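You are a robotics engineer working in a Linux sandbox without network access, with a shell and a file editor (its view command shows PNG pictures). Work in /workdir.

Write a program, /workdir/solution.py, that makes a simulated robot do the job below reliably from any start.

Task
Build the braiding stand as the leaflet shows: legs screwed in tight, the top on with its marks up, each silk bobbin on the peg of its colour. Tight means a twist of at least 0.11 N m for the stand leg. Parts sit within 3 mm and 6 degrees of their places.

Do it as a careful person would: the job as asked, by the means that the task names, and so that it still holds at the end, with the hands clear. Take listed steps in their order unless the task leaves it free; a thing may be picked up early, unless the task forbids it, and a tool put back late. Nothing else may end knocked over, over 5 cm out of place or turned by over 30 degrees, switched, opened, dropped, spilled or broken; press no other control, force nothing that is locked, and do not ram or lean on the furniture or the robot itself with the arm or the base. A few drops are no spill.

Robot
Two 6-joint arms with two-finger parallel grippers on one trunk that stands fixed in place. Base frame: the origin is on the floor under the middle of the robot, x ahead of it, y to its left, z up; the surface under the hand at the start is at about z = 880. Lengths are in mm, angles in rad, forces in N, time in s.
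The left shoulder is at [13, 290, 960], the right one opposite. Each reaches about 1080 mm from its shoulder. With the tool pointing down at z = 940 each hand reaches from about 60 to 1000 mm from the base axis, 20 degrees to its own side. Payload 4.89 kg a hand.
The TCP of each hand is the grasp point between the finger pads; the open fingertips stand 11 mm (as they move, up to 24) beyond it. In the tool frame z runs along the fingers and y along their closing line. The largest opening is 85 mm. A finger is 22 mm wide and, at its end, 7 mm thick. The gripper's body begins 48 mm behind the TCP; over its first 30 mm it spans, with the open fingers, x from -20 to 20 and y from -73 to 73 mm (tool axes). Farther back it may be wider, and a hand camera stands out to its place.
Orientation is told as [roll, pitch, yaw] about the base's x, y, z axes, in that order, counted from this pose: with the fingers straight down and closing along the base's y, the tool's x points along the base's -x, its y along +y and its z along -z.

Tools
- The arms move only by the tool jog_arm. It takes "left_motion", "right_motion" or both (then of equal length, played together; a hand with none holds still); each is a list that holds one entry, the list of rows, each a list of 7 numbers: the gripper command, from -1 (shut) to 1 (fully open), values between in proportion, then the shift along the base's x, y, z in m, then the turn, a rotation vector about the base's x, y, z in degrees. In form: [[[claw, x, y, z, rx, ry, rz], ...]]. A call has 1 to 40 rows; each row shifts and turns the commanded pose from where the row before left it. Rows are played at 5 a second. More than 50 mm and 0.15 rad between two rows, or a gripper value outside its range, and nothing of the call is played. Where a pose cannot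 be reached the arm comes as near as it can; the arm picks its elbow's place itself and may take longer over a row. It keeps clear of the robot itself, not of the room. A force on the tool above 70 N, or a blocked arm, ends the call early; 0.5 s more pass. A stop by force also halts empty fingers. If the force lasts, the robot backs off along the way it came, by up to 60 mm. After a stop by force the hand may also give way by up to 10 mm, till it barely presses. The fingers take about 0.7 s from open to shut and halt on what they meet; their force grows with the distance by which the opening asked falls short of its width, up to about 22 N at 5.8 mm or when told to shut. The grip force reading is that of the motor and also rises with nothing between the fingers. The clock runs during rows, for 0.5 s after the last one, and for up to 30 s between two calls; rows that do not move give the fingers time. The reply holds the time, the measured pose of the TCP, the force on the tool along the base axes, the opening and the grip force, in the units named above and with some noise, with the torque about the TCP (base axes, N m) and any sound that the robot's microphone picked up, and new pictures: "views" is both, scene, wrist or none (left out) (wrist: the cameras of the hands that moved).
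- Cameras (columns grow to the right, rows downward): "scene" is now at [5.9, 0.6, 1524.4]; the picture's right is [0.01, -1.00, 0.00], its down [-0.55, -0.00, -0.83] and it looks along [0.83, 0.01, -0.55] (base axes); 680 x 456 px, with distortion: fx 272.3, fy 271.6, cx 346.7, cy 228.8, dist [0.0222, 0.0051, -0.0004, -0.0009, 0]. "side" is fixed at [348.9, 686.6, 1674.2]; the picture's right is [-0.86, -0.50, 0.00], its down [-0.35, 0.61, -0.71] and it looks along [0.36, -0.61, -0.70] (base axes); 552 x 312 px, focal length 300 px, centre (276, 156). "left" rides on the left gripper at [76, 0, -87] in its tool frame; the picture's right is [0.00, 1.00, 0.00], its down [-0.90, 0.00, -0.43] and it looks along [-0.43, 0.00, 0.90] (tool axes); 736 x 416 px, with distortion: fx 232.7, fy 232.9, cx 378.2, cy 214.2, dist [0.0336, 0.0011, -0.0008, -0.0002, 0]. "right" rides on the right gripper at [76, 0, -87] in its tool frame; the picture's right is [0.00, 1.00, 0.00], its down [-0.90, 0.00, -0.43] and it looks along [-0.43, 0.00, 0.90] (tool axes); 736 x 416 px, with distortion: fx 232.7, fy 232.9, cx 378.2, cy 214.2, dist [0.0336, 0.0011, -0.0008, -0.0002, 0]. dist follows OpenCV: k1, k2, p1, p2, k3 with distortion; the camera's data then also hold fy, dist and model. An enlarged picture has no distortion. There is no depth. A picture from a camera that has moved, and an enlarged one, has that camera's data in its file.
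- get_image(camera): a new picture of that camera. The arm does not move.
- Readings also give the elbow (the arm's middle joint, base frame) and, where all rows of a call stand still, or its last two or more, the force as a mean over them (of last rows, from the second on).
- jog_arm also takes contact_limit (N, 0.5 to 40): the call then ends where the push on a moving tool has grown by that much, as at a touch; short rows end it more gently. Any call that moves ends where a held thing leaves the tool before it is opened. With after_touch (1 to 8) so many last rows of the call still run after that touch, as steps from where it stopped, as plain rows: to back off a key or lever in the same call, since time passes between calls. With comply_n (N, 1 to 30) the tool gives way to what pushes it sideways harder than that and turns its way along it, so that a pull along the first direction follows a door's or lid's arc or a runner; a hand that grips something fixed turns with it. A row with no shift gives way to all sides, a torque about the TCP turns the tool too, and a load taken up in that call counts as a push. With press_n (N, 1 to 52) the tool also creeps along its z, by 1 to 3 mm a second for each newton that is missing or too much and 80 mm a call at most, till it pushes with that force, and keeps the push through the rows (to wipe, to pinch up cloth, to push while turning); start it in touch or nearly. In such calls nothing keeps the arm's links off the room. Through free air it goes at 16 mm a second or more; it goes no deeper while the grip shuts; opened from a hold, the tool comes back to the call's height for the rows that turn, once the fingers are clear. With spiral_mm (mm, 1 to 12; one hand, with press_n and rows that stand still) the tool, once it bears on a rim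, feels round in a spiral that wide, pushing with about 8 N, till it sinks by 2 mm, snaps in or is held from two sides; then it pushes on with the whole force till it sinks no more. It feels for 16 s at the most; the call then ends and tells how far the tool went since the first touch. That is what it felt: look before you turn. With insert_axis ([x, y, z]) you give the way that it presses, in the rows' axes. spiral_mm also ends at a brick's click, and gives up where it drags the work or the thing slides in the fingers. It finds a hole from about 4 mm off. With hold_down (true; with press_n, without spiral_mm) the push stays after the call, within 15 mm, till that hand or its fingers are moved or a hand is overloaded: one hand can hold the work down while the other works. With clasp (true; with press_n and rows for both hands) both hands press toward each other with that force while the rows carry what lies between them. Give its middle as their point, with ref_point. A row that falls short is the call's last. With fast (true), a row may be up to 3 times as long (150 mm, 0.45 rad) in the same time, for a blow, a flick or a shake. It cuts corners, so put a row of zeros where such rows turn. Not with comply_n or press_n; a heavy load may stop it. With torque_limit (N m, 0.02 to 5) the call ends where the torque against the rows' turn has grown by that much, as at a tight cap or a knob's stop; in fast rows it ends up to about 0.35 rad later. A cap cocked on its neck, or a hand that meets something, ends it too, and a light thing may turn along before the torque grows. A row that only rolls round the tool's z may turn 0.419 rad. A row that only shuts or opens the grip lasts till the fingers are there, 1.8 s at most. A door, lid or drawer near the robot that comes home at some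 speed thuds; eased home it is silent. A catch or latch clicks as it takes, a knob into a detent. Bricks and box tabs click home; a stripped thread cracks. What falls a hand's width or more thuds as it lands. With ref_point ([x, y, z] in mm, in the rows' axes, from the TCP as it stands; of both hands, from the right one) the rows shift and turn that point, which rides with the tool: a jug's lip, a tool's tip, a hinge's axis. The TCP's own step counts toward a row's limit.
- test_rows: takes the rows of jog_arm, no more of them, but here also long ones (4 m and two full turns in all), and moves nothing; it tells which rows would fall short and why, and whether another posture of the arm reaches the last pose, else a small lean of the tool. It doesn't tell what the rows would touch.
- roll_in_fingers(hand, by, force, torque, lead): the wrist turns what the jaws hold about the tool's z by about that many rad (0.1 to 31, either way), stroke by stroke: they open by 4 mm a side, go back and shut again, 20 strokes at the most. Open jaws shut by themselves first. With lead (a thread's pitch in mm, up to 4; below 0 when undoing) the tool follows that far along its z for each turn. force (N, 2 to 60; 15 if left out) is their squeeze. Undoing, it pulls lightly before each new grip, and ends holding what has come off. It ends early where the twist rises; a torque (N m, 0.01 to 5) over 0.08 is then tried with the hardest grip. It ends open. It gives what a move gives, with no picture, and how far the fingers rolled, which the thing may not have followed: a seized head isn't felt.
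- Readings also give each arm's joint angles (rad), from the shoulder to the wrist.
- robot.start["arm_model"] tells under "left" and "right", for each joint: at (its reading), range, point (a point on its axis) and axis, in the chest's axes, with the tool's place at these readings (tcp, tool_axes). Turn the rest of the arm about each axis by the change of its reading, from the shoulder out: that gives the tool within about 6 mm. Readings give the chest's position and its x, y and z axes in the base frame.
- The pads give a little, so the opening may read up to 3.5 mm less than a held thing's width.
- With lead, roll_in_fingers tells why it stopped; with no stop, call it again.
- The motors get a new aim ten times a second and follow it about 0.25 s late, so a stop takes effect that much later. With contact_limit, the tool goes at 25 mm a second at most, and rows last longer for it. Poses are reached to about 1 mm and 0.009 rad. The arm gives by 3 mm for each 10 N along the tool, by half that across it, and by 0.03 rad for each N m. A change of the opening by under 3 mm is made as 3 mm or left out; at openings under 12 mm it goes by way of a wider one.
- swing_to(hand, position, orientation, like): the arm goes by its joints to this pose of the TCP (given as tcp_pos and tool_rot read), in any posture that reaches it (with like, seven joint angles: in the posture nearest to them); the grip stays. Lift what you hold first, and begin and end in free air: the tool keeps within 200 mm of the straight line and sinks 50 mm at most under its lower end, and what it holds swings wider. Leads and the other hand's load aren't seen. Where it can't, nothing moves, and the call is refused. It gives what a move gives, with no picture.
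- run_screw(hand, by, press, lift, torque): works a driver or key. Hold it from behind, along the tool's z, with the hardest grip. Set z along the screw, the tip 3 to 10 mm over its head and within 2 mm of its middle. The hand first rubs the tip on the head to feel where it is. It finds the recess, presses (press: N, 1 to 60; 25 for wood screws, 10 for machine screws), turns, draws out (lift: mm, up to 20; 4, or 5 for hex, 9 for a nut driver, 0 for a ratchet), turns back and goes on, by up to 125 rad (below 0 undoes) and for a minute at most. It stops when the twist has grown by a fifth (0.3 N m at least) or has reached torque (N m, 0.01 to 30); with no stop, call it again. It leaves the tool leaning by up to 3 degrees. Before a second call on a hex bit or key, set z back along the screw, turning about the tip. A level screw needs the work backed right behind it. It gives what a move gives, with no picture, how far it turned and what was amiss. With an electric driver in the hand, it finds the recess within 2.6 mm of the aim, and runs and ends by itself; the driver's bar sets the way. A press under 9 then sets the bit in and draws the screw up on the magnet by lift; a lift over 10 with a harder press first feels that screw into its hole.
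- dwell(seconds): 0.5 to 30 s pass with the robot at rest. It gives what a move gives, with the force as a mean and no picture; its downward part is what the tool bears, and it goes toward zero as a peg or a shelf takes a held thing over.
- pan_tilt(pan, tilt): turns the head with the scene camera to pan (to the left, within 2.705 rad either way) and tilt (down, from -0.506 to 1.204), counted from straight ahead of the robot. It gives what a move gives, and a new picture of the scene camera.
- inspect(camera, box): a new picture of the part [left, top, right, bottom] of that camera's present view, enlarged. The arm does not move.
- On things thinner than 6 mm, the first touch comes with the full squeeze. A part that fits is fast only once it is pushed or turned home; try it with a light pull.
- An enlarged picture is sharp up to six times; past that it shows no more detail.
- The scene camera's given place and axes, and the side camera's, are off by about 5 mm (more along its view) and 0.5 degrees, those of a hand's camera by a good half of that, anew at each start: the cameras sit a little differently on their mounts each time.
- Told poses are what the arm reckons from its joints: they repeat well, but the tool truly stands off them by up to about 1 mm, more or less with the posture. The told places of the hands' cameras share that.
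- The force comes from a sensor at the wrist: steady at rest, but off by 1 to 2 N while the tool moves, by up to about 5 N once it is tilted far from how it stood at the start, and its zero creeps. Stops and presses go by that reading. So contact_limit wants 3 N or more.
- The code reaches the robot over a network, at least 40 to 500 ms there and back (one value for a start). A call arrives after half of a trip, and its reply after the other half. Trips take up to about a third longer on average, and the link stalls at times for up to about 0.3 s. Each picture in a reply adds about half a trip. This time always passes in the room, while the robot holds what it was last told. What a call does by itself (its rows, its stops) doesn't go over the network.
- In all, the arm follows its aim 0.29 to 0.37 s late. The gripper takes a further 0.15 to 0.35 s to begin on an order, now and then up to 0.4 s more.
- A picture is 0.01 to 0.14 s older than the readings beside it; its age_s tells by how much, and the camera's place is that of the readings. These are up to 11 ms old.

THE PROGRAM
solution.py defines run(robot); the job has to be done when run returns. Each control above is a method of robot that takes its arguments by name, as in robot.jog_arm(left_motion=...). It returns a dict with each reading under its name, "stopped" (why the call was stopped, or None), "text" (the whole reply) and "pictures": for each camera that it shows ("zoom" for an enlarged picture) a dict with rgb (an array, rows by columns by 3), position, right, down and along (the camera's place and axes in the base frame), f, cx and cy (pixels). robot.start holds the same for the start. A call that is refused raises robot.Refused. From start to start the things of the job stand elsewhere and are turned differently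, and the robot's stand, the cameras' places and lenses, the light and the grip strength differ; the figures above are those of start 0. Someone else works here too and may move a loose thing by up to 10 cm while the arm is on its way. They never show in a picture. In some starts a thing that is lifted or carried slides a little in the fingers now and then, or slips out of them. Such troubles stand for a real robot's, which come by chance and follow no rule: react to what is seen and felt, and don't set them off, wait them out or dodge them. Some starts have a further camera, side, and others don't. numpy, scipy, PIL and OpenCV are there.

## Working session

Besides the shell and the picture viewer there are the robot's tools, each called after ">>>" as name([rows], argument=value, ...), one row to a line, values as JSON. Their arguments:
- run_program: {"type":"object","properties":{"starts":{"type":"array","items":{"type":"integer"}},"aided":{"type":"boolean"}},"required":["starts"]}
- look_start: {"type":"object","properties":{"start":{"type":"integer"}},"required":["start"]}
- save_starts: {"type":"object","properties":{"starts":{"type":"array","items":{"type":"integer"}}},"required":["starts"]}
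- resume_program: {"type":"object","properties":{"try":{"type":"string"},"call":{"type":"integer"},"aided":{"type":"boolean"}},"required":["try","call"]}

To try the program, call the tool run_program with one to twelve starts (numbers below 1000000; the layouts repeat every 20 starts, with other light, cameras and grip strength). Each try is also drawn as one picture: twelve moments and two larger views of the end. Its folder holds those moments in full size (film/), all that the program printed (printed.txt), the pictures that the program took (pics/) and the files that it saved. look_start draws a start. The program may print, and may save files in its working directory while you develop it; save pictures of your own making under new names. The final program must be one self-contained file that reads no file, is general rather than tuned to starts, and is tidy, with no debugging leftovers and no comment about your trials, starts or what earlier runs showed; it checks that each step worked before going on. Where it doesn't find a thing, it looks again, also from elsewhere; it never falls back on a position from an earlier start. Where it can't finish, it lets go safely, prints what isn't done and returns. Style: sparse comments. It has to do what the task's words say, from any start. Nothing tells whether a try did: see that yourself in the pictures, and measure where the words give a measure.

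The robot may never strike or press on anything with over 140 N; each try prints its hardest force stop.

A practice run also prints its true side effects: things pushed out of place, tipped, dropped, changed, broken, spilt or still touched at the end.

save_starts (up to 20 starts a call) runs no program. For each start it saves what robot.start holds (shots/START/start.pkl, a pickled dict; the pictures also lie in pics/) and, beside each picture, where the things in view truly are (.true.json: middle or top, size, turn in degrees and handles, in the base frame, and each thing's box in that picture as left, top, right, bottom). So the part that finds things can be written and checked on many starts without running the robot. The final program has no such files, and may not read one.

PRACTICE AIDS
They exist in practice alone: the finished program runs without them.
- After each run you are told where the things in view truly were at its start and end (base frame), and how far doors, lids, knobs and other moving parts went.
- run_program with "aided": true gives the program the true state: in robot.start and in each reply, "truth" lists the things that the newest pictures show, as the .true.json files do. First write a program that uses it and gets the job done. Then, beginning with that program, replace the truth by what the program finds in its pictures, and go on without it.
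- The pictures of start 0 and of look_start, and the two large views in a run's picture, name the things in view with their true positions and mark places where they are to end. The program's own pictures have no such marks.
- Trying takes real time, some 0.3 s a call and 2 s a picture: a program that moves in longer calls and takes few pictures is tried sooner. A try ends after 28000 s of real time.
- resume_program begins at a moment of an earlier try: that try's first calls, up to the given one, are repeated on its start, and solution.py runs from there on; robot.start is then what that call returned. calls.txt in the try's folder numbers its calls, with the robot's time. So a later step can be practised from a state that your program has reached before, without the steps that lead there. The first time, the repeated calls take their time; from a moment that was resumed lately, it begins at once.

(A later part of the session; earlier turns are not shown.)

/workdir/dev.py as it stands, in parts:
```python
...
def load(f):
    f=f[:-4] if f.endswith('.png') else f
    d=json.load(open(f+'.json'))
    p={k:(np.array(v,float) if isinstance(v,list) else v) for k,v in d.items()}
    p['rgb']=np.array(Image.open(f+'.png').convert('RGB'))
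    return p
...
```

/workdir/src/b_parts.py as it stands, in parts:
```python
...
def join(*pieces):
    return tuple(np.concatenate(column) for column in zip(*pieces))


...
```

View /workdir/start0/pics/000_scene.png

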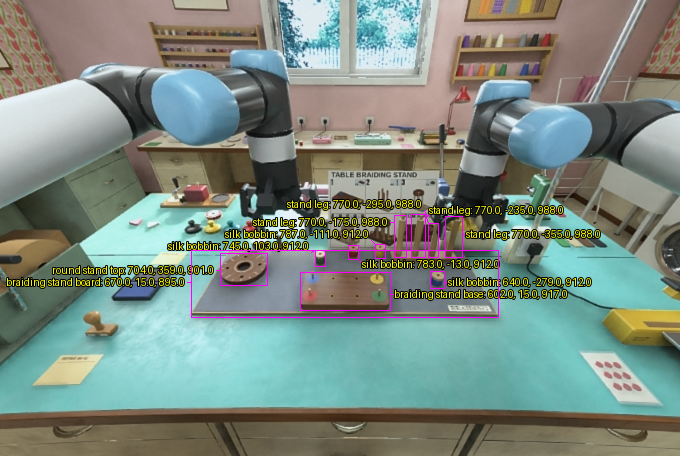

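View /workdir/start0/pics/000_side.png

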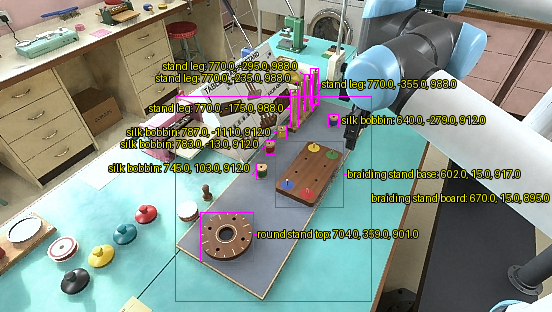

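```bash
cd /workdir && ls runs; ls shots/0 shots/0/pics; cat t8.py; cat t7.py; cat t_core.py; python3 - <<'E'
import json,glob
for s in range(20):
    T=json.load(open(glob.glob(f'shots/{s}/pics/*scene.true.json')[0]))
    T=T['things'] if isinstance(T,dict) else T
    if s==0: print(T[0])
    legs=[t for t in T if t['name']=='stand leg']
    l=max(legs,key=lambda x:x['centre'][1])['centre'];B=(l[0]-168,l[1]+190)
    print(s,'B',[round(b) for b in B],' '.join('%s(%d,%d%s)'%(t['name'].split()[-1][:4],t['centre'][0]-B[0],t['centre'][1]-B[1],'L' if t['tilt']>45 else '') for t in T if t['name']!='stand leg'))
E
```

```text
002_start0
003_start0
004_start0
005_start0
006_start0
007_start14
007_start2
007_start5
008_start0
008_start10
008_start11
008_start12
008_start13
008_start15
008_start16
008_start19
008_start4
008_start9
009_start0
009_start10
009_start11
009_start12
009_start13
009_start15
009_start16
009_start19
009_start4
009_start9
shots/0:
pics
start.pkl

shots/0/pics:
000_left.json
000_left.png
000_left.true.json
000_right.json
000_right.png
000_right.true.json
000_scene.json
000_scene.png
000_scene.true.json
000_side.json
000_side.png
000_side.true.json
from t6 import *
M=pickle.load(open('mounts.pkl','rb'))
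run='009_start16';sh=shots(run);B=base_of(sh)
ims=[]
for s in [s for s in sh if s.cam=='left' and not s.zoom][-3:]:
    m,t,_=M[run,'left'];v=View(s.pic,m,s.R)
    xs=np.arange(200,460,.6);zs=np.arange(250,-50,-.6)
    P=np.stack(np.broadcast_arrays(xs[None],67,zs[:,None]),-1)+t
    im=np.clip(v.sample(v.image,v.project(P)),0,255).astype(np.uint8)
    for x in range(200,460,20): im[:,int((x-200)/.6),0]=255
    for z in range(-36,250,20): im[int((250-z)/.6),:,0]=255
    ims.append(im)
Image.fromarray(np.hstack(ims)).save('v/a.png')
from data import *
from main import *
import time
def draw(v,part,pose,im=None):
    im=np.clip(v.image,0,255).astype(np.uint8) if im is None else im
    P,T=part.outline(pose.local(v.eye.t))
    for u in v.project(pose(P)): cv2.circle(im,tuple(np.round(u*16).astype(int).tolist()),12,(255,255,255),-1,cv2.LINE_AA,4)
    return im
LIE=turn(Y*np.pi/2)
if __name__=='__main__':
  ims=[];ims2=[]
  for run in RUNS:
    sh=shots(run);B=base_of(sh);t0=time.time()
    full=View(sh[0].pic,np.zeros(6));tiles=[View(s.pic,np.zeros(6)) for s in sh[1:4]]
    def best(part,views,rests,step,sp,count=2):
        c=[locate([v],part,p,sp) for v in views for p in detect(v,part,rests,step,count)]
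        c.sort(key=lambda x:-x[1]);p=c[0][0]
        o=[x[1] for x in c if length(x[0].t-p.t)>25]
        return p,c[0][1],max(o+[0])
    p,q,q2=best(Base(),[full],[(turn(Z*a),916) for a in circle(24)],14,spread(10,2,0,.15))
    print(run,'base',p.t-B,'%.1f q %.2f %.2f t %.1f'%(np.degrees(p.yaw),q,q2,time.time()-t0),end='')
    p,q=max((locate([v],Base(),p,spread(5,2,0,.05)) for v in tiles),key=lambda x:x[1]);d=p.t-B;print(' ->',d,'%.2f'%q);t0=time.time()
    bp,q=locate([full]+tiles,Board(),p@Pose([50,30,-24]),spread(60,2,0,.08));print('   board',bp.t-B-d-[68,0,-24],'%.1f q %.2f'%(np.degrees(bp.yaw),q),end='')
    lp,q=locate([full]+tiles,Leaflet(),bp@Pose([170,-100,-12]),np.array([20,60,1,0,0,.05]));print(' leaflet',lp.t-B-d-[232,-143,-36],'%.1f q %.2f t %.1f'%(np.degrees(lp.yaw),q,time.time()-t0));t0=time.time()
    t=sh[0].tr('round stand top')[0];ims.append(draw(full,Leaflet(),lp,draw(full,Board(),bp))[100:340,150:600]);ims2.append(draw(tiles[1],Leaflet(),lp,draw(tiles[1],Board(),bp)))
    p,q,q2=best(Top(),tiles,[(np.eye(3),901+d[2])],10,spread(6,2,0,.5));print('   top',p.t-d-t['centre']-Z*9,'%.1f q %.2f %.2f t %.1f'%(wrap(np.degrees(p.yaw)-t['yaw'],90),q,q2,time.time()-t0));t0=time.time()
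  Image.fromarray(np.vstack([np.hstack(ims[k:k+3]) for k in (0,3,6)])).save('v/a.png');Image.fromarray(np.vstack([np.hstack(ims2[k:k+2]) for k in (3,5)])).save('v/b.png')
exec(open('/workdir/src/a_geo.py').read())
class View:
    def __init__(self, pic, tool=None, mount=np.zeros(6)):
        self.img = cv2.GaussianBlur(pic['rgb'].astype(np.float32), (0, 0), 0.8)
        self.told = Pose(pic['position'], np.array([pic['right'], pic['down'], pic['along']]).T)
        self.f = np.array([pic['f'], pic.get('fy', pic['f'])]);self.c=np.array([pic['cx'],pic['cy']])+OFF
        self.dist = pic.get('dist', np.zeros(5)); self.tool=np.eye(3) if tool is None else tool
        self.correct(mount)
    def correct(self,m):
        self.eye=Pose(self.told.t+self.tool@m[:3],turn(self.tool@m[3:])@self.told.R)
    def project(self,P):
        q=self.eye.local(P)
        xy=np.clip(q[...,:2]/np.maximum(q[...,2:],1),-4,4)
        x,y=xy[...,0],xy[...,1];k1,k2,p1,p2,k3=self.dist
        r2=x*x+y*y;s=1+r2*(k1+r2*(k2+r2*k3))
        return np.stack([x*s+2*p1*x*y+p2*(r2+2*x*x),y*s+p1*(r2+2*y*y)+2*p2*x*y],-1)*self.f+self.c
    def inside(self,uv,m=2):
        return (uv>m).all(-1)&(uv<np.array(self.img.shape[1::-1])-1-m).all(-1)
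    def at(self,uv,img=None):
        m=uv.reshape(len(uv),-1,2).astype(np.float32)
        o=cv2.remap(self.img if img is None else img,m,None,cv2.INTER_LINEAR,borderMode=cv2.BORDER_REPLICATE)
        return o.reshape(uv.shape[:-1]+o.shape[2:])
    def edges(self,P,T,reach):
        uv=self.project(P)
        J=np.stack([self.project(P+0.1*a)-uv for a in np.eye(3)],-1)*10
        t=unit((J@T[...,None])[...,0]);n=t[:,::-1]*[1,-1]
        g=(n[:,None]@J)[:,0]
        span=np.maximum(reach*length(g),2.5)
        s=np.linspace(-1,1,25)*span[:,None]
        line=uv[:,None]+s[...,None]*n[:,None]
        d=np.maximum(1,span/12)[:,None,None]*n[:,None]
        step=sum(self.at(line+d+k*t[:,None])-self.at(line-d+k*t[:,None]) for k in(-1.5,0,1.5))/3
        e=length(step)
        peak=(e[:,1:-1]>=e[:,2:])&(e[:,1:-1]>e[:,:-2])
        k=(np.sqrt(e[:,1:-1])*peak*np.exp(-np.linspace(-1,1,25)[1:-1]**2)).argmax(1)+1
        i=np.arange(len(P));a,b,c=e[i,k-1],e[i,k],e[i,k+1]
        off=s[i,k]+0.5*(a-c)/np.minimum(a-2*b+c,-1e-6)*span/12
        ok=peak[i,k-1]&self.inside(uv)
        return g,off,np.where(ok,b,0),span,self.inside(uv)
OFF=0
def ring(r,z,centre=(0,0),n=None,near=None):
    a=circle(n or max(12,int(2*r)));N=heading(a);P=N*r+[*centre,z]
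    keep=np.ones(len(a),bool) if near is None else (unit(near-P)*N).sum(1)>0.15
    return P[keep],np.cross(Z,N)[keep]
def line(a,b,n):
    return np.linspace(a,b,n),np.tile(unit(np.subtract(b,a)),(n,1))
def flanks(eye,r0,z0,r1,z1,n):
    a=np.arctan2(eye[1],eye[0]);d=np.arccos(min(1,r0/max(np.hypot(*eye[:2]),1e-6)))
    return [line(heading(a+s*d)*r0+Z*z0,heading(a+s*d)*r1+Z*z1,n) for s in(-1,1)]
def fit(views,outline,pose,sigma,reaches=(5,3,2,1,0.6),mount=None,frame=np.eye(3),msig=(4,4,4,.01,.01,.01)):
    x=np.zeros(12);p0=pose;m0=None if mount is None else mount.copy()
    prior=1/np.r_[sigma,msig if mount is not None else [1e-6]*6]**2
    for reach in np.repeat(reaches,2):
        H=np.diag(prior);b=-prior*x;info=[]
        for v in views:
            parts=outline(pose.local(v.eye.t));P,T=map(np.concatenate,zip(*parts));lab=np.repeat(np.arange(len(parts)),[len(p[0]) for p in parts])
            P=pose(P);T=T@pose.R.T
            g,off,e,span,ins=v.edges(P,T,reach)
            w=np.clip((e-4)/12,0,1)/(1+(3*off/span)**2)**2
            A=np.c_[g@frame,np.cross(P-pose.t,g)@frame,-g@v.tool,-np.cross(P-v.eye.t,g)@v.tool]
            w2=w/(0.5+(0.15*length(g))**2)/2
            H=H+A.T@(A*w2[:,None]);b=b+A.T@(w2*off);info.append((lab,off,g,w,P,T,ins))
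        x+=np.linalg.solve(H,b)
        pose=Pose(p0.t+frame@x[:3],turn(frame@x[3:6])@p0.R)
        if mount is not None:
            mount[:]=m0+x[6:]
            for v in views: v.correct(mount)
    return pose,info
def draw(v,outline,pose,scale=1):
    im=np.clip(v.img,0,255).astype(np.uint8);im=cv2.resize(im,None,fx=scale,fy=scale,interpolation=cv2.INTER_CUBIC)
    for P,T in outline(pose.local(v.eye.t)):
        for u in (v.project(pose(P))+.5)*scale-.5: cv2.circle(im,tuple(np.round(u*16).astype(int).tolist()),10,(255,255,255),-1,cv2.LINE_AA,4)
    return im
def rectify(v,pose,half,res,z=0):
    xs=np.arange(-half[0],half[0]+res/2,res);ys=np.arange(-half[1],half[1]+res/2,res)
    P=np.stack(np.broadcast_arrays(-xs[:,None],-ys[None],z),-1)
    return np.clip(v.at(v.project(pose(P))),0,255).astype(np.uint8)
{'name': 'round stand top', 'centre': [704.0, 359.0, 901.0], 'size': [148.0, 148.0, 18.0], 'yaw': -34.0, 'tilt': 0, 'foot_top_z': [892.0, 910.0], 'box': [220, 253, 267, 285]}
0 B [602, 15] top(102,344) bobb(181,-28) bobb(38,-294) bobb(185,-126) bobb(143,88) base(0,0) boar(68,0)Traceback (most recent call last):
  File "<stdin>", line 8, in <module>
  File "<stdin>", line 8, in <genexpr>
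KeyError: 'tilt'
```

```bash
cd /workdir && python3 - <<'E'
import json,glob
for s in range(20):
    T=json.load(open(glob.glob(f'shots/{s}/pics/*scene.true.json')[0]))
    T=T['things'] if isinstance(T,dict) else T
    legs=[t for t in T if t['name']=='stand leg']
    l=max(legs,key=lambda x:x['centre'][1])['centre'];B=(l[0]-168,l[1]+190)
    print(s,'B',[round(b) for b in B],' '.join('%s(%d,%d%s)'%(t['name'].split()[-1][:4],t['centre'][0]-B[0],t['centre'][1]-B[1],'L%d'%t['yaw'] if t.get('tilt',0)>45 else '') for t in T if t['name'] in('round stand top','silk bobbin')))
E
cat runs/009_start12/out.txt | cut -c1-420 | head -40; python3 - <<'E'
import pickle
st=pickle.load(open('/workdir/shots/0/start.pkl','rb'))
print(st.keys())
print(st['arm_model']['right'])
print({k:v for k,v in st['pictures']['scene'].items() if k!='rgb'})
E
```

```text
0 B [602, 15] top(102,344) bobb(181,-28) bobb(38,-294) bobb(185,-126) bobb(143,88)
1 B [552, 65] top(119,277) bobb(185,-70) bobb(13,-203) bobb(109,51) bobb(186,60)
2 B [602, 165] top(99,321) bobb(-29,-208) bobb(97,-246) bobb(122,-73) bobb(247,102L83)
3 B [552, 65] top(68,261) bobb(111,23) bobb(115,-185) bobb(205,132) bobb(119,94)
4 B [602, 15] top(61,316) bobb(164,-137) bobb(91,-237) bobb(160,69) bobb(151,-38)
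5 B [602, 15] top(47,302) bobb(114,-77) bobb(39,-298) bobb(184,-39) bobb(123,154)
6 B [602, 165] top(87,306) bobb(201,-132) bobb(74,-258) bobb(134,132) bobb(133,-41)
7 B [602, 115] top(69,239) bobb(176,-86) bobb(102,-262) bobb(171,59) bobb(106,-52)
8 B [652, 65] top(52,267) bobb(-26,-188) bobb(97,-176) bobb(192,52) bobb(195,146)
9 B [552, 65] top(28,283) bobb(113,-143) bobb(98,-296) bobb(107,26) bobb(166,153)
10 B [602, 65] top(140,337) bobb(62,-273) bobb(-8,-191) bobb(194,15) bobb(138,119)
11 B [552, 65] top(77,273) bobb(186,-104) bobb(32,-193) bobb(65,-279) bobb(126,15)
12 B [552, 15] top(62,323) bobb(177,-133) bobb(30,-188) bobb(26,-275) bobb(174,-26)
13 B [552, 65] top(84,263) bobb(46,-299) bobb(63,-168) bobb(187,-63) bobb(129,83)
14 B [552, 65] top(28,238) bobb(110,-193) bobb(194,-72) bobb(146,-1) bobb(168,110)
15 B [552, 15] top(55,321) bobb(91,-271) bobb(169,-61) bobb(109,-111) bobb(129,94)
16 B [602, 65] top(106,331) bobb(65,-275) bobb(10,-188) bobb(192,12) bobb(247,102L-89)
17 B [552, 165] top(87,331) bobb(109,-135) bobb(111,-207) bobb(205,165) bobb(139,-40)
18 B [602, 15] top(124,338) bobb(191,-20) bobb(115,-274) bobb(111,20) bobb(137,-117)
19 B [602, 15] top(97,338) bobb(256,128L-85) bobb(77,-295) bobb(15,-183) bobb(61,175)
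down 31.8 [614.1 384.8 914.2] [-0.006, 0.0, 0.004] F [ 1.4 -0.4 -0.1] T [0.05 0.2  0.01] w 72.5 0.0 stop None []
top grip 34.1 [613.8 384.7 915.3] [-0.004, 0.0, 0.004] F [0.9 0.6 1.9] T [ 0.02  0.19 -0.02] w 0.0 22.4 stop stopped in row 3 (left hand): the held thing left the tool; the commanded pose is now the measured one ['stopped in row 3 (left hand): the held thing left the tool; the commanded pose is now the measured one']
[([600.0, 253.0, 901.0], -64.0, 0, [892.0, 910.0])]
top up 36.2 [614.  384.7 954.4] [-0.004, -0.002, 0.004] F [ 0.4  0.1 -0.7] T [-0.01  0.05 -0.01] w 0.0 22.5 stop None []
[([600.0, 253.0, 901.0], -64.0, 0, [892.0, 910.0])]
top up 39.0 [ 584.3  384.3 1094.3] [0.004, -0.003, -0.616] F [ 0.6  0.  -0.6] T [0.01 0.08 0.  ] w 0.0 23.2 stop None []
[([600.0, 253.0, 901.0], -64.0, 0, [892.0, 910.0])]
put 43.8 [613.9 384.6 915.1] [0.0, -0.002, -0.005] F [ 0.7 -0.6  0.3] T [0.07 0.12 0.01] w 0.0 22.1 stop stopped in row 4 (left hand): the force on the tool changed by as much as was asked; the commanded pose now lies on the row's line, as far along as the tool got ["stopped in row 4 (left hand): the force on the tool changed by as much as was asked; the commanded pose now lies on the row's line, as far along as the 
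bob [  30. -188.   -4.]
down 73.1 [ 582.5 -172.9  924.2] [0.002, -0.386, -0.002] F [ 0.9 -0.6 -0.2] T [0.08 0.11 0.03] w 53.9 0.1 stop None []
bob grip 76.1 [ 582.4 -172.9  924.4] [0.002, -0.386, -0.002] F [ 1.2 -0.6 -0.2] T [0.08 0.18 0.04] w 34.4 30.0 stop None []
 77.9 [ 582.6 -173.1  988.9] [0.002, -0.386, -0.002] F [ 0.9 -0.6 -1.4] T [0.08 0.08 0.02] w 34.4 29.9 stop None []
[([729.0, -118.0, 912.0], 100.0, 0, [892.0, 932.0]), ([582.0, -173.0, 977.0], 111.0, 0, [957.0, 997.0]), ([578.0, -260.0, 912.0], 58.0, 0, [892.0, 932.0]), ([726.0, -11.0, 912.0], -65.0, 0, [892.0, 932.0])]
[([729.0, -118.0, 912.0], 100.0, 0, [892.0, 932.0]), ([517.0, -88.0, 978.0], -179.0, 0, [958.0, 998.0]), ([578.0, -260.0, 912.0], 58.0, 0, [892.0, 932.0]), ([726.0, -11.0, 912.0], -65.0, 0, [892.0, 932.0])]
[([729.0, -118.0, 912.0], 100.0, 0, [892.0, 932.0]), ([517.0, -88.0, 967.0], -179.0, 0, [947.0, 987.0]), ([578.0, -260.0, 912.0], 58.0, 0, [892.0, 932.0]), ([726.0, -11.0, 912.0], -65.0, 0, [892.0, 932.0])]
peg 85.9 [517.3 -86.8 972.2] [0.0, -0.379, 1.223] F [ 0.1 -1.  -0.8] T [ 0.13 -0.01  0.02] w 34.4 30.0 stop stopped in row 4 (right hand): the force on the tool changed by as much as was asked; the commanded pose now lies on the row's line, as far along as the tool got ["stopped in row 4 (right hand): the force on the tool changed by as much as was asked; the commanded pose now lies on the row's line, as far along as
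[([729.0, -118.0, 912.0], 100.0, 0, [892.0, 932.0]), ([517.0, -87.0, 960.0], -179.0, 0, [940.0, 980.0]), ([578.0, -260.0, 912.0], 58.0, 0, [892.0, 932.0]), ([726.0, -11.0, 912.0], -65.0, 0, [892.0, 932.0])]
[([729.0, -118.0, 912.0], 100.0, 0, [892.0, 932.0]), ([516.0, -87.0, 936.0], 175.0, 0, [916.0, 956.0]), ([578.0, -260.0, 912.0], 58.0, 0, [892.0, 932.0]), ([726.0, -11.0, 912.0], -65.0, 0, [892.0, 932.0])]
grip 100.3 [ 719.4 -175.1 1045. ] [-0.002, -0.002, 0.002] F [-0.2 -0.4  0.1] T [ 0.07 -0.04  0.  ] w 23.9 29.6 stop None []
drop 107.1 [ 650.1 -165.9 1190.9] [-0.002, -0.002, 0.002] F [-0.3  0.  -0.3] T [ 0.01 -0.04 -0.02] w 55.5 0.0 stop None []
[([650.0, -175.0, 980.0], -90.0, 0, [892.0, 1068.0]), ([720.0, -235.0, 988.0], -90.0, 0, [900.0, 1076.0]), ([720.0, -295.0, 988.0], -90.0, 0, [900.0, 1076.0]), ([720.0, -355.0, 988.0], -90.0, 0, [900.0, 1076.0])]
[([650.0, -175.0, 980.0], -90.0, 0, [892.0, 1068.0]), ([720.0, -235.0, 988.0], -90.0, 0, [900.0, 1076.0]), ([720.0, -295.0, 988.0], -90.0, 0, [900.0, 1076.0]), ([720.0, -355.0, 988.0], -90.0, 0, [900.0, 1076.0])]
real 644.7691178321838
dict_keys(['stopped', 'text', 'clock', 'left_tcp_pos', 'left_tool_rot', 'left_force', 'left_torque', 'left_grip_width', 'left_grip_force', 'left_joint angles', 'left_elbow', 'right_tcp_pos', 'right_tool_rot', 'right_force', 'right_torque', 'right_grip_width', 'right_grip_force', 'right_joint angles', 'right_elbow', 'chest position', 'chest axes', 'head pan, tilt', 'pictures', 'arm_model'])
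{'at': [0.0836, -0.08186, 0.0, 1.54723, 1.46625, 1.5708, 0.08308], 'range': [[-2.96706, 2.96706], [-1.65806, 1.95477], [0.0, 0.0], [0.03491, 2.86234], [-1.15192, 4.76475], [-2.96706, 2.96706], [-3.05433, 3.05433]], 'point': [[60.0, -420.0, 0.0], [48.5, -282.5, 0.0], [48.5, -282.5, 0.0], [24.8, -415.9, 423.6], [413.3, -383.4, 464.8], [402.7, -256.8, 464.8], [502.4, -248.4, 364.9]], 'axis': [[0.0, 0.0, 1.0], [-0.0835, 0.9965, 0.0], [0.0, 0.0, 0.0], [-0.0835, 0.9965, 0.0], [0.0835, -0.9965, 0.0], [-0.9965, -0.0835, -0.0008], [0.0008, 0.0001, -1.0]], 'slides': [False, False, False, False, False, False, False], 'tcp': [502.5, -248.4, 222.8], 'tool_axes': [[-1.0, -0.0006, -0.0008], [-0.0006, 1.0, 0.0001], [0.0008, 0.0001, -1.0]]}
{'position': array([5.9000e+00, 6.0000e-01, 1.5244e+03]), 'right': array([ 0.006, -1.   ,  0.   ]), 'down': array([-0.5504, -0.0033, -0.8349]), 'along': array([ 0.8349,  0.005 , -0.5504]), 'f': 272.3, 'cx': 346.7, 'cy': 228.8, 'fy': 271.6, 'dist': array([ 0.0222,  0.0051, -0.0004, -0.0009,  0.    ]), 'model': 'radial', 'age_s': 0.131}
```

```bash
cd /workdir && ls runs/005_start0 runs/006_start0 runs/007_start2; for r in 005_start0 006_start0; do echo == $r; cut -c1-260 runs/$r/printed.txt | head -50; done; cat dev.py | head -60
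```

```text
runs/005_start0:
calls.txt
film
film.png
pics
printed.txt
solution.py

runs/006_start0:
calls.txt
film
film.png
pics
printed.txt
solution.py

runs/007_start2:
calls.txt
film
film.png
log.pkl
pics
printed.txt
solution.py
== 005_start0
grip 11.0 [ 770.3 -175.5 1044.6] [0.0, 0.0, 0.0] F [ 0.1 -0.5  0.7] T [0.03 0.04 0.  ] w 24.0 22.0 stop None []
above 16.6 [ 639.3   51.7 1061.9] [0.0, 0.0, 0.0] F [ 0.  -0.2 -0.2] T [0.03 0.   0.  ] w 24.0 21.8 stop None []
[([639.0, 52.0, 1005.0], -90.0, 0, [917.0, 1093.0]), ([770.0, -235.0, 988.0], -90.0, 0, [900.0, 1076.0]), ([770.0, -295.0, 988.0], -90.0, 0, [900.0, 1076.0]), ([770.0, -355.0, 988.0], -90.0, 0, [900.0, 1076.0])]
spiral 34.6 [ 644.1   49.9 1053.8] [0.002, -0.003, 0.0] F [-0.6  0.   8.1] T [ 0.05 -0.02  0.01] w 24.0 22.1 stop None ['the right tool went since the first touch: [5.0, -2.3, -1.9]']
[([644.0, 50.0, 999.0], -90.0, 0, [911.0, 1087.0]), ([770.0, -235.0, 988.0], -90.0, 0, [900.0, 1076.0]), ([770.0, -295.0, 988.0], -90.0, 0, [900.0, 1076.0]), ([770.0, -355.0, 988.0], -90.0, 0, [900.0, 1076.0])]
dict_keys(['stopped', 'text', 'clock', 'left_tcp_pos', 'left_tool_rot', 'left_force', 'left_mean force', 'left_torque', 'left_grip_width', 'left_grip_force', 'left_joint angles', 'left_elbow', 'right_tcp_pos', 'right_tool_rot', 'right_force', 'right_mean force
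roll 97.3 [ 643.9   49.4 1051.8] [0.007, -0.004, -2.094] F [ 0.1 -0.6 -0.2] T [ 0.08  0.04 -0.02] w 35.5 0.1 stop None ['fingers rolled: 17.802', 'strokes: 7']
dict_keys(['stopped', 'text', 'clock', 'left_tcp_pos', 'left_tool_rot', 'left_force', 'left_mean force', 'left_torque', 'left_grip_width', 'left_grip_force', 'left_joint angles', 'left_elbow', 'right_tcp_pos', 'right_tool_rot', 'right_force', 'right_mean force
[([644.0, 50.0, 996.0], -29.0, 0, [908.0, 1084.0]), ([770.0, -235.0, 988.0], -90.0, 0, [900.0, 1076.0]), ([770.0, -295.0, 988.0], -90.0, 0, [900.0, 1076.0]), ([770.0, -355.0, 988.0], -90.0, 0, [900.0, 1076.0])]
roll 142.8 [ 644.2   49.7 1050.9] [-0.003, -0.001, 0.88] F [-0.4 -0.2 -0.4] T [ 0.02 -0.04  0.  ] w 35.8 0.0 stop the twist at the wrist rose to the torque asked for ['fingers rolled: 7.138', 'strokes: 5', 'stopped: the twist at the wrist rose to the torque as
dict_keys(['stopped', 'text', 'clock', 'left_tcp_pos', 'left_tool_rot', 'left_force', 'left_mean force', 'left_torque', 'left_grip_width', 'left_grip_force', 'left_joint angles', 'left_elbow', 'right_tcp_pos', 'right_tool_rot', 'right_force', 'right_mean force
[([644.0, 50.0, 994.0], -86.0, 0, [906.0, 1082.0]), ([770.0, -235.0, 988.0], -90.0, 0, [900.0, 1076.0]), ([770.0, -295.0, 988.0], -90.0, 0, [900.0, 1076.0]), ([770.0, -355.0, 988.0], -90.0, 0, [900.0, 1076.0])]
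 146.8 [ 644.2   49.7 1131.6] [-0.003, -0.001, 0.88] F [-0.4 -0.6 -0.7] T [ 0.08 -0.04  0.01] w 44.5 0.1 stop None []
[([644.0, 50.0, 994.0], -86.0, 0, [906.0, 1082.0]), ([770.0, -235.0, 988.0], -90.0, 0, [900.0, 1076.0]), ([770.0, -295.0, 988.0], -90.0, 0, [900.0, 1076.0]), ([770.0, -355.0, 988.0], -90.0, 0, [900.0, 1076.0])]
grip 154.3 [ 770.4 -234.8 1044.7] [0.0, -0.002, -0.003] F [-0.4 -0.4  0.4] T [ 0.04 -0.05  0.03] w 24.0 21.6 stop None []
above 160.3 [ 566.8   50.2 1061.1] [0.0, -0.002, -0.003] F [ 0.1 -0.3 -0.4] T [0.03 0.03 0.01] w 24.0 21.8 stop None []
[([644.0, 50.0, 994.0], -86.0, 0, [906.0, 1082.0]), ([566.0, 50.0, 1004.0], -90.0, 0, [916.0, 1092.0]), ([770.0, -295.0, 988.0], -90.0, 0, [900.0, 1076.0]), ([770.0, -355.0, 988.0], -90.0, 0, [900.0, 1076.0])]
spiral 178.1 [ 566.3   50.8 1057.7] [-0.002, -0.004, -0.017] F [ 0.4 -1.5  7.9] T [-0.08 -0.01 -0.01] w 23.0 21.8 stop None ['the right tool went since the first touch: [-0.2, 0.5, -3.0]']
[([644.0, 50.0, 994.0], -86.0, 0, [906.0, 1082.0]), ([566.0, 51.0, 1004.0], -78.0, 0, [916.0, 1092.0]), ([770.0, -295.0, 988.0], -90.0, 0, [900.0, 1076.0]), ([770.0, -355.0, 988.0], -90.0, 0, [900.0, 1076.0])]
dict_keys(['stopped', 'text', 'clock', 'left_tcp_pos', 'left_tool_rot', 'left_force', 'left_mean force', 'left_torque', 'left_grip_width', 'left_grip_force', 'left_joint angles', 'left_elbow', 'right_tcp_pos', 'right_tool_rot', 'right_force', 'right_mean force
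roll 210.1 [ 567.7   52.6 1054. ] [-0.004, 0.011, 1.042] F [-0.5 -0.3  0.6] T [ 0.05 -0.06  0.01] w 0.0 17.7 stop the grip shut on nothing ['fingers rolled: 5.236', 'strokes: 3', 'stopped: the grip shut on nothing']
dict_keys(['stopped', 'text', 'clock', 'left_tcp_pos', 'left_tool_rot', 'left_force', 'left_mean force', 'left_torque', 'left_grip_width', 'left_grip_force', 'left_joint angles', 'left_elbow', 'right_tcp_pos', 'right_tool_rot', 'right_force', 'right_mean force
[([644.0, 50.0, 994.0], -86.0, 0, [906.0, 1082.0]), ([556.0, -49.0, 928.0], 169.0, 90, [913.0, 943.0]), ([770.0, -295.0, 988.0], -90.0, 0, [900.0, 1076.0]), ([770.0, -355.0, 988.0], -90.0, 0, [900.0, 1076.0])]
roll 212.8 [ 567.7   52.6 1054. ] [-0.004, 0.011, 1.042] F [-0.5 -0.2  0.6] T [ 0.03 -0.07  0.01] w 0.0 17.9 stop the jaws are shut, and hold nothing ['fingers rolled: 0.0', 'strokes: 0', 'stopped: the jaws are shut, and hold nothing']
dict_keys(['stopped', 'text', 'clock', 'left_tcp_pos', 'left_tool_rot', 'left_force', 'left_mean force', 'left_torque', 'left_grip_width', 'left_grip_force', 'left_joint angles', 'left_elbow', 'right_tcp_pos', 'right_tool_rot', 'right_force', 'right_mean force
[([644.0, 50.0, 994.0], -86.0, 0, [906.0, 1082.0]), ([556.0, -49.0, 928.0], 169.0, 90, [913.0, 943.0]), ([770.0, -295.0, 988.0], -90.0, 0, [900.0, 1076.0]), ([770.0, -355.0, 988.0], -90.0, 0, [900.0, 1076.0])]
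roll 215.6 [ 567.7   52.6 1054. ] [-0.004, 0.011, 1.042] F [-0.9 -0.2  0.8] T [ 0.02 -0.12  0.01] w 0.0 18.3 stop the jaws are shut, and hold nothing ['fingers rolled: 0.0', 'strokes: 0', 'stopped: the jaws are shut, and hold nothing']
dict_keys(['stopped', 'text', 'clock', 'left_tcp_pos', 'left_tool_rot', 'left_force', 'left_mean force', 'left_torque', 'left_grip_width', 'left_grip_force', 'left_joint angles', 'left_elbow', 'right_tcp_pos', 'right_tool_rot', 'right_force', 'right_mean force
[([644.0, 50.0, 994.0], -86.0, 0, [906.0, 1082.0]), ([556.0, -49.0, 928.0], 169.0, 90, [913.0, 943.0]), ([770.0, -295.0, 988.0], -90.0, 0, [900.0, 1076.0]), ([770.0, -355.0, 988.0], -90.0, 0, [900.0, 1076.0])]
roll 218.3 [ 567.7   52.6 1054. ] [-0.004, 0.011, 1.042] F [-0.7 -0.5  0.6] T [ 0.08 -0.09  0.01] w 0.0 17.8 stop the jaws are shut, and hold nothing ['fingers rolled: 0.0', 'strokes: 0', 'stopped: the jaws are shut, and hold nothing']
dict_keys(['stopped', 'text', 'clock', 'left_tcp_pos', 'left_tool_rot', 'left_force', 'left_mean force', 'left_torque', 'left_grip_width', 'left_grip_force', 'left_joint angles', 'left_elbow', 'right_tcp_pos', 'right_tool_rot', 'right_force', 'right_mean force
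[([644.0, 50.0, 994.0], -86.0, 0, [906.0, 1082.0]), ([556.0, -49.0, 928.0], 169.0, 90, [913.0, 943.0]), ([770.0, -295.0, 988.0], -90.0, 0, [900.0, 1076.0]), ([770.0, -355.0, 988.0], -90.0, 0, [900.0, 1076.0])]
 222.4 [ 567.8   52.6 1134. ] [-0.004, 0.011, 1.042] F [-0.8 -0.6 -0.5] T [ 0.07 -0.1  -0.01] w 44.2 0.2 stop None []
[([644.0, 50.0, 994.0], -86.0, 0, [906.0, 1082.0]), ([556.0, -49.0, 928.0], 169.0, 90, [913.0, 943.0]), ([770.0, -295.0, 988.0], -90.0, 0, [900.0, 1076.0]), ([770.0, -355.0, 988.0], -90.0, 0, [900.0, 1076.0])]
== 006_start0
pre 9.2 [602.2 141.5 942. ] [0.004, -0.613, -1.574] F [0.4 0.7 4.4] T [-0.09 -0.12  0.05] w 0.0 11.4 stop None []
hold 12.0 [602.2 141.6 941.9] [0.003, -0.619, -1.576] F [-5.   0.7 20.5] T [-0.26  0.02  0.03] w 0.0 12.2 stop None []
[([602.0, 15.0, 917.0], -90.0, 0, [892.0, 942.0])]
grip 21.3 [ 769.3 -175.3 1045.8] [0.0, -0.005, 0.002] F [ 1.1 -0.2  1.5] T [0.04 0.02 0.  ] w 24.0 21.7 stop None []
above 28.2 [ 641.4  -22.4 1065.4] [0.002, -0.003, 0.002] F [-0.1 -0.4 -0.2] T [ 0.05 -0.01  0.  ] w 24.0 21.8 stop None []
([642.0, -22.0, 1008.0], -90.0, 0, [920.0, 1096.0])
touch 29.9 [ 642.2  -22.9 1061.7] [0.0, -0.003, 0.0] F [-0.2 -0.1 -0.5] T [-0.02 -0.03 -0.01] w 24.0 21.9 stop stopped in row 5 (right hand): the force on the tool changed by as much as was asked; the commanded pose now lies on the row's line, as far along as 
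([643.0, -23.0, 1004.0], -90.0, 0, [916.0, 1092.0])
above 32.6 [ 640.7  -21.2 1065.9] [0.0, 0.005, 0.0] F [ 0.2  0.  -0.6] T [0.   0.04 0.  ] w 24.0 21.8 stop None []
([641.0, -21.0, 1008.0], -90.0, 1, [920.0, 1096.0])
touch 34.7 [ 640.   -22.  1056.6] [0.002, 0.005, 0.0] F [-2.2 -0.2 -0.5] T [-0.02  0.04  0.01] w 24.0 21.7 stop stopped in row 7 (right hand): the force on the tool changed by as much as was asked; the commanded pose now lies on the row's line, as far along as
([640.0, -22.0, 999.0], -90.0, 0, [911.0, 1087.0])
roll 97.8 [ 639.8  -22.1 1054.6] [0.004, 0.019, -2.271] F [-0.3 -0.4 -0.2] T [ 0.04 -0.02  0.  ] w 35.5 0.0 stop None ['fingers rolled: 17.977', 'strokes: 7']
([640.0, -22.0, 995.0], -40.0, 0, [907.0, 1083.0]) [([603.0, 15.0, 917.0], -90.0, 0, [892.0, 942.0])] [-3.4, -0.3, 20.2] [602.6, 141.4, 941.9]
roll 143.9 [ 640.3  -22.  1054.9] [-0.002, -0.014, 0.724] F [-0.4 -0.2 -0.2] T [ 0.02 -0.05  0.  ] w 36.5 0.1 stop the twist at the wrist rose to the torque asked for ['fingers rolled: 7.138', 'strokes: 5', 'stopped: the twist at the wrist rose to the torque a
([640.0, -22.0, 994.0], -90.0, 0, [906.0, 1082.0]) [([603.0, 15.0, 917.0], -90.0, 0, [892.0, 942.0])] [-3.3, -0.3, 19.9] [602.7, 141.4, 941.9]
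grip 156.1 [ 769.2 -234.1 1044.3] [-0.003, -0.005, 0.002] F [ 0.  -0.2  0.2] T [0.01 0.01 0.01] w 24.0 21.6 stop None []
above 163.5 [ 566.4  -20.2 1066.1] [-0.002, 0.003, 0.002] F [-0.3  0.1 -0.5] T [ 0.   -0.02  0.  ] w 24.0 21.9 stop None []
([568.0, -21.0, 1010.0], -90.0, 1, [922.0, 1098.0])
touch 165.7 [ 566.2  -21.8 1054.8] [-0.004, 0.005, 0.002] F [-2.6 -4.   0. ] T [0.05 0.   0.  ] w 24.0 22.1 stop stopped in row 7 (right hand): the force on the tool changed by as much as was asked; the commanded pose now lies on the row's line, as far along a
([567.0, -22.0, 999.0], -87.0, 0, [911.0, 1087.0])
roll 230.6 [ 566.9  -22.9 1052.5] [0.005, 0.019, -2.103] F [-0.2 -0.2  0.2] T [ 0.01 -0.02  0.01] w 35.5 0.0 stop None ['fingers rolled: 17.802', 'strokes: 7']
([567.0, -22.0, 995.0], -26.0, 0, [907.0, 1083.0]) [([603.0, 15.0, 917.0], -90.0, 0, [892.0, 942.0])] [-1.2, -0.1, 19.9] [603.0, 141.3, 941.8]
roll 277.6 [ 565.5  -21.8 1051.6] [0.003, -0.005, -0.546] F [-0.3 -0.3  0. ] T [ 0.04 -0.04  0.01] w 35.5 0.1 stop the twist at the wrist rose to the torque asked for ['fingers rolled: 7.662', 'strokes: 5', 'stopped: the twist at the wrist rose to the torque a
([567.0, -22.0, 994.0], -88.0, 0, [906.0, 1082.0]) [([603.0, 15.0, 917.0], -90.0, 0, [892.0, 942.0])] [-1.4, 0.1, 20.3] [603.1, 141.3, 941.8]
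grip 289.1 [ 770.2 -295.5 1045. ] [0.001, -0.003, -0.002] F [-0.3 -0.4  0. ] T [ 0.05 -0.02  0.01] w 24.0 21.9 stop None []
above 299.2 [ 642.4   53.5 1066.6] [0.0, -0.003, -0.002] F [-0.4 -0.7  0.4] T [ 0.1  -0.04  0.02] w 24.0 21.6 stop None []
([643.0, 53.0, 1010.0], -90.0, 0, [922.0, 1098.0])
touch 301.0 [ 642.5   52.8 1060.6] [0.0, -0.003, -0.004] F [-0.6  0.1  0. ] T [ 0.   -0.08  0.  ] w 24.0 21.7 stop stopped in row 6 (right hand): the force on the tool changed by as much as was asked; the commanded pose now lies on the row's line, as far along
([643.0, 53.0, 1004.0], -90.0, 0, [916.0, 1092.0])
spiral 318.5 [ 637.2   54.5 1057.2] [-0.01, 0.002, 0.005] F [-1.5 -3.7  6.9] T [-0.25  0.08 -0.01] w 23.0 21.5 stop None ['the right tool went since the first touch: [-4.6, 1.6, -3.5]']
([639.0, 53.0, 1004.0], -75.0, 3, [915.0, 1092.0])
roll 381.8 [ 640.1   52.2 1050.7] [0.007, -0.002, -2.085] F [-0.5  0.1 -0.3] T [-0.02 -0.06 -0.01] w 35.2 0.0 stop None ['fingers rolled: 17.802', 'strokes: 7']
([640.0, 52.0, 996.0], -14.0, 0, [908.0, 1084.0]) [([603.0, 15.0, 917.0], -90.0, 0, [892.0, 942.0])] [-0.8, -0.1, 20.2] [603.1, 141.4, 941.8]
roll 439.0 [ 640.9   52.3 1049.4] [0.0, 0.0, 0.681] F [-0.2 -0.4 -0.2] T [ 0.05 -0.01  0.  ] w 35.2 0.0 stop it turns too hard, or the strokes slip, at about 0.32 N m ['fingers rolled: 9.582', 'strokes: 6', 'stopped: it turns too hard, or the strokes slip, at 
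([640.0, 52.0, 994.0], -97.0, 0, [906.0, 1082.0]) [([603.0, 15.0, 917.0], -90.0, 0, [892.0, 942.0])] [-1.1, -0.1, 20.3] [603.1, 141.4, 941.8]
grip 450.8 [ 769.2 -354.3 1045.1] [-0.002, -0.002, 0.002] F [-0.7 -1.4  1.5] T [ 0.03  0.03 -0.01] w 24.0 21.9 stop None []
above 461.0 [ 564.    52.1 1066.2] [0.002, -0.002, 0.002] F [-0.6 -0.3 -0.2] T [ 0.04 -0.06  0.  ] w 24.0 22.3 stop None []
([565.0, 52.0, 1009.0], -90.0, 0, [921.0, 1097.0])
touch 463.1 [ 564.6   51.9 1056.2] [0.002, -0.004, 0.002] F [ 0.5 -0.2  0.2] T [ 0.07 -0.13  0.01] w 24.0 21.9 stop stopped in row 7 (right hand): the force on the tool changed by as much as was asked; the commanded pose now lies on the row's line, as far alon
([566.0, 52.0, 999.0], -90.0, 0, [911.0, 1087.0])
roll 526.1 [ 566.2   51.8 1052.5] [0.002, 0.01, -2.096] F [-0.7  0.  -0.2] T [ 0.   -0.09 -0.01] w 35.5 0.0 stop None ['fingers rolled: 17.802', 'strokes: 7']
([566.0, 52.0, 995.0], -30.0, 0, [907.0, 1083.0]) [([603.0, 15.0, 917.0], -90.0, 0, [892.0, 942.0])] [-0.8, 0.4, 20.3] [603.1, 141.4, 941.8]
roll 571.9 [ 566.3   51.4 1051.9] [-0.002, -0.014, 0.812] F [-0.6 -0.2 -0.2] T [ 0.02 -0.08  0.  ] w 35.8 0.0 stop the twist at the wrist rose to the torque asked for ['fingers rolled: 7.138', 'strokes: 5', 'stopped: the twist at the wrist rose to the torque a
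([566.0, 52.0, 994.0], -89.0, 0, [906.0, 1082.0]) [([603.0, 15.0, 917.0], -90.0, 0, [892.0, 942.0])] [-0.7, 0.4, 20.4] [603.1, 141.4, 941.8]
import numpy as np, json, cv2
from PIL import Image
def load(f):
    f=f[:-4] if f.endswith('.png') else f
    d=json.load(open(f+'.json'))
    p={k:(np.array(v,float) if isinstance(v,list) else v) for k,v in d.items()}
    p['rgb']=np.array(Image.open(f+'.png').convert('RGB'))
    return p
def ray(p,u,v):
    K=np.array([[p['f'],0,p['cx']],[0,p.get('fy',p['f']),p['cy']],[0,0,1]])
    x,y=cv2.undistortPoints(np.array([[[u,v]]],float),K,p.get('dist',np.zeros(5)))[0,0]
    d=p['right']*x+p['down']*y+p['along']
    return d/np.linalg.norm(d)
def onz(p,u,v,z):
    d=ray(p,u,v); return p['position']+d*(z-p['position'][2])/d[2]
def tri(obs):
    A=np.zeros((3,3));b=np.zeros(3)
    for p,u,v in obs:
        d=ray(p,u,v);M=np.eye(3)-np.outer(d,d);A+=M;b+=M@p['position']
    return np.linalg.solve(A,b)
```

```bash
cd /workdir && sed -n '/^def run/,$p' runs/007_start2/solution.py; cut -c1-200 runs/007_start2/printed.txt | head -70
```

```text
def run(robot):
    robot=Logged(robot);st=robot.start;print('t0',time.time())
    L=Arm(robot,'left',st);A=Arm(robot,'right',st)
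    B=np.array(tr(st,'braiding stand base')[0][0]);B[2]=916
    hold=B[1]>100
    L.go([330,520,1200],ori());A.go([330,-520,1200],ori())
    sc=robot.get_image(camera='scene')['pictures']['scene']
    for dy in (300,0,-300): zoom_at(robot,'scene',sc,B+[110,dy,30],140)
    def view(H,p,R,tg,half):
        r=H.go(p,R,views='wrist');zoom_at(robot,H.name,r['pictures'][H.name],tg,half)
    for H,sg in ((L,1),(A,-1)):
        view(H,B+[0,0,200],ori(),B,100)
        view(H,B+[0,0,110],ori(yaw=-sg*110),B,130)
        view(H,B+[0,0,90],lean(sg*90,30),B,130)
        if H is L:
            view(H,B+[130,300,180],ori(),B+[70,300,0],130)
            if hold:
                L.go(B+[0,126,80],lean(90,35));L.grip(0);L.go(B+[0,126,30],step=15)
                L.jog([[-1,0,0,0,0,0,0]]*5,press_n=20,hold_down=True,insert_axis=[0,0,-1]);L.show('hold')
            else: L.go([330,520,1200],ori())
    A.claw=44/42.5-1
    A.go(B+[0,-100,230],ori())
    leg=B+[168,-190,0]
    view(A,leg+[-20,-60,230],ori(),leg+[0,-90,80],110)
    view(A,leg+[0,0,195],ori(),leg+[0,0,80],60)
    A.go(leg+[0,0,129],step=25);A.grip(0);A.show('grip')
    A.go(leg+[0,0,185],step=25);h=B+[-37,37,0];A.go(h+[0,0,185]);
    view(A,h+[0,0,152],ori(),h+[0,0,12],30)
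    A.jog([[-1,0,0,-0.003,0,0,0]]*6,contact_limit=4);A.show('touch')
    total=0
    for k in range(8):
        q=A.r['right_joint angles'][6];room=2.95-q
        if total<22: a=min(room,23-total);n=int(np.ceil(a/0.41))
        else: a=min(room,3.0);n=int(np.ceil(a/0.12))
        A.claw=-1
        r=A.jog([[-1,0,0,0,0,0,0]]*(k>0)+[[-1,0,0,-0.0015*a/6.28/n,0,0,-np.degrees(a)/n]]*n,torque_limit=0.17)
        q2=A.r['right_joint angles'][6];total+=q2-q;A.show(f'turn {total:.2f} {q2}');print(tr(robot.get_image(camera='right'),'stand leg')[0]) if total>22 else 0
        if r['stopped']:
            robot.dwell(seconds=0.5);A.take(robot.dwell(seconds=0.5));A.show('dwell');break
        if q2>2.0:
            a=min(q2+2.95,max(27.5-total,2)) ;n=int(np.ceil(a/0.41));c=33/42.5-1
            A.jog([[c,0,0,0,0,0,0]]+[[c,0,0,0,0,0,np.degrees(a)/n]]*n);A.show('back')
    A.grip(44);A.go(A.pos+[0,0,70]);view(A,h+[0,0,200],ori(),h+[0,0,120],50)
    print(tr(A.r,'stand leg'),tr(A.r,'braiding stand base'))
    for l in robot.log: print(l['n'],l['name'][:4],'%.1f/%.1f'%(l['real'],l['sim']),end='; ')
    print('t1',time.time())
t0 1798458345.8928092
hold 26.1 [602.5 290.9 941.2] [0.0, -0.613, -1.57] F [-4.4  0.6 20.4] T [-0.37  0.13  0.03] w 0.0 22.1 stop None []
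grip 47.2 [ 770.3  -24.4 1045. ] [0.004, -0.002, -0.002] F [0.3 0.  0.2] T [0.   0.04 0.  ] w 24.1 31.2 stop None []
touch 53.9 [ 565.7  202.2 1055.9] [0.004, -0.002, -0.002] F [-0.5 -0.1 -0.4] T [0.02 0.06 0.01] w 24.1 32.0 stop stopped in row 6 (right hand): the force on the tool changed by as much as was asked; t
turn 2.23 2.95 55.8 [ 564.7  202.  1055.5] [0.002, -0.005, -2.227] F [-4.5 -4.3 -0.4] T [-0.06  0.03  0.03] w 24.1 31.6 stop None []
back 60.7 [ 565.7  202.2 1055.4] [0.003, -0.002, -2.604] F [ 0.4  0.1 -0.1] T [-0.01  0.07 -0.01] w 33.6 0.1 stop None []
turn 8.14 2.951 64.9 [ 565.2  202.4 1053.6] [0.002, 0.0, -2.229] F [-2.1 -0.2  0.4] T [-0.03  0.06  0.04] w 23.5 32.1 stop None []
back 69.2 [ 565.6  202.5 1053.5] [0.003, 0.005, -2.607] F [0.6 0.  0.4] T [-0.01  0.07  0.  ] w 33.3 0.0 stop None []
turn 14.05 2.957 73.4 [ 565.5  202.5 1052.6] [0.002, 0.004, -2.234] F [-1.7  0.1  1.7] T [-0.02  0.05  0.02] w 23.2 31.5 stop None []
back 77.7 [ 565.4  202.9 1052.3] [0.002, -0.002, -2.609] F [ 0.1 -0.2  0. ] T [0.03 0.   0.  ] w 33.3 0.1 stop None []
turn 19.95 2.95 82.1 [ 565.4  202.9 1050.5] [0.0, 0.003, -2.229] F [0.9 0.6 0.2] T [-0.01 -0.03 -0.01] w 24.1 31.8 stop None []
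back 86.5 [ 565.5  202.1 1050.4] [0.002, 0.0, -2.611] F [0.1 0.  0.3] T [-0.01  0.01  0.  ] w 33.6 0.0 stop None []
turn 23.00 0.105 89.4 [ 564.5  202.2 1050.6] [0.0, 0.002, 0.616] F [-1.6 -2.7  2.2] T [-0.04 -0.01  0.02] w 24.1 31.7 stop None []
([565.0, 202.0, 994.0], 33.0, 0, [906.0, 1082.0])
turn 25.06 2.159 94.2 [ 565.2  202.7 1050.2] [0.0, 0.003, -1.438] F [-2.4  0.4  0.5] T [-0.03  0.   -0.2 ] w 24.1 31.6 stop stopped in row 19 (right hand): the torque grew by the amount asked; the com
([565.0, 202.0, 994.0], -85.0, 0, [906.0, 1082.0])
dwell 96.5 [ 565.2  202.7 1050.2] [0.0, 0.004, -1.436] F [-2.6  0.2  0.4] T [-0.04  0.03 -0.18] w 24.1 32.0 stop None []
[([565.0, 202.0, 994.0], -85.0, 0, [906.0, 1082.0]), ([770.0, -85.0, 988.0], -90.0, 0, [900.0, 1076.0]), ([770.0, -145.0, 988.0], -90.0, 0, [900.0, 1076.0]), ([770.0, -205.0, 988.0], -90.0, 0, [900.0,
1 jog_ 7.8/2.6; 2 jog_ 7.8/2.7; 3 get_ 2.4/0.0; 4 insp 1.7/0.0; 5 insp 1.4/0.0; 6 insp 1.5/0.0; 7 jog_ 11.9/3.6; 8 insp 1.5/0.0; 9 jog_ 12.1/3.6; 10 insp 2.0/0.0; 11 jog_ 6.9/1.8; 12 insp 1.4/0.0; 13 
```

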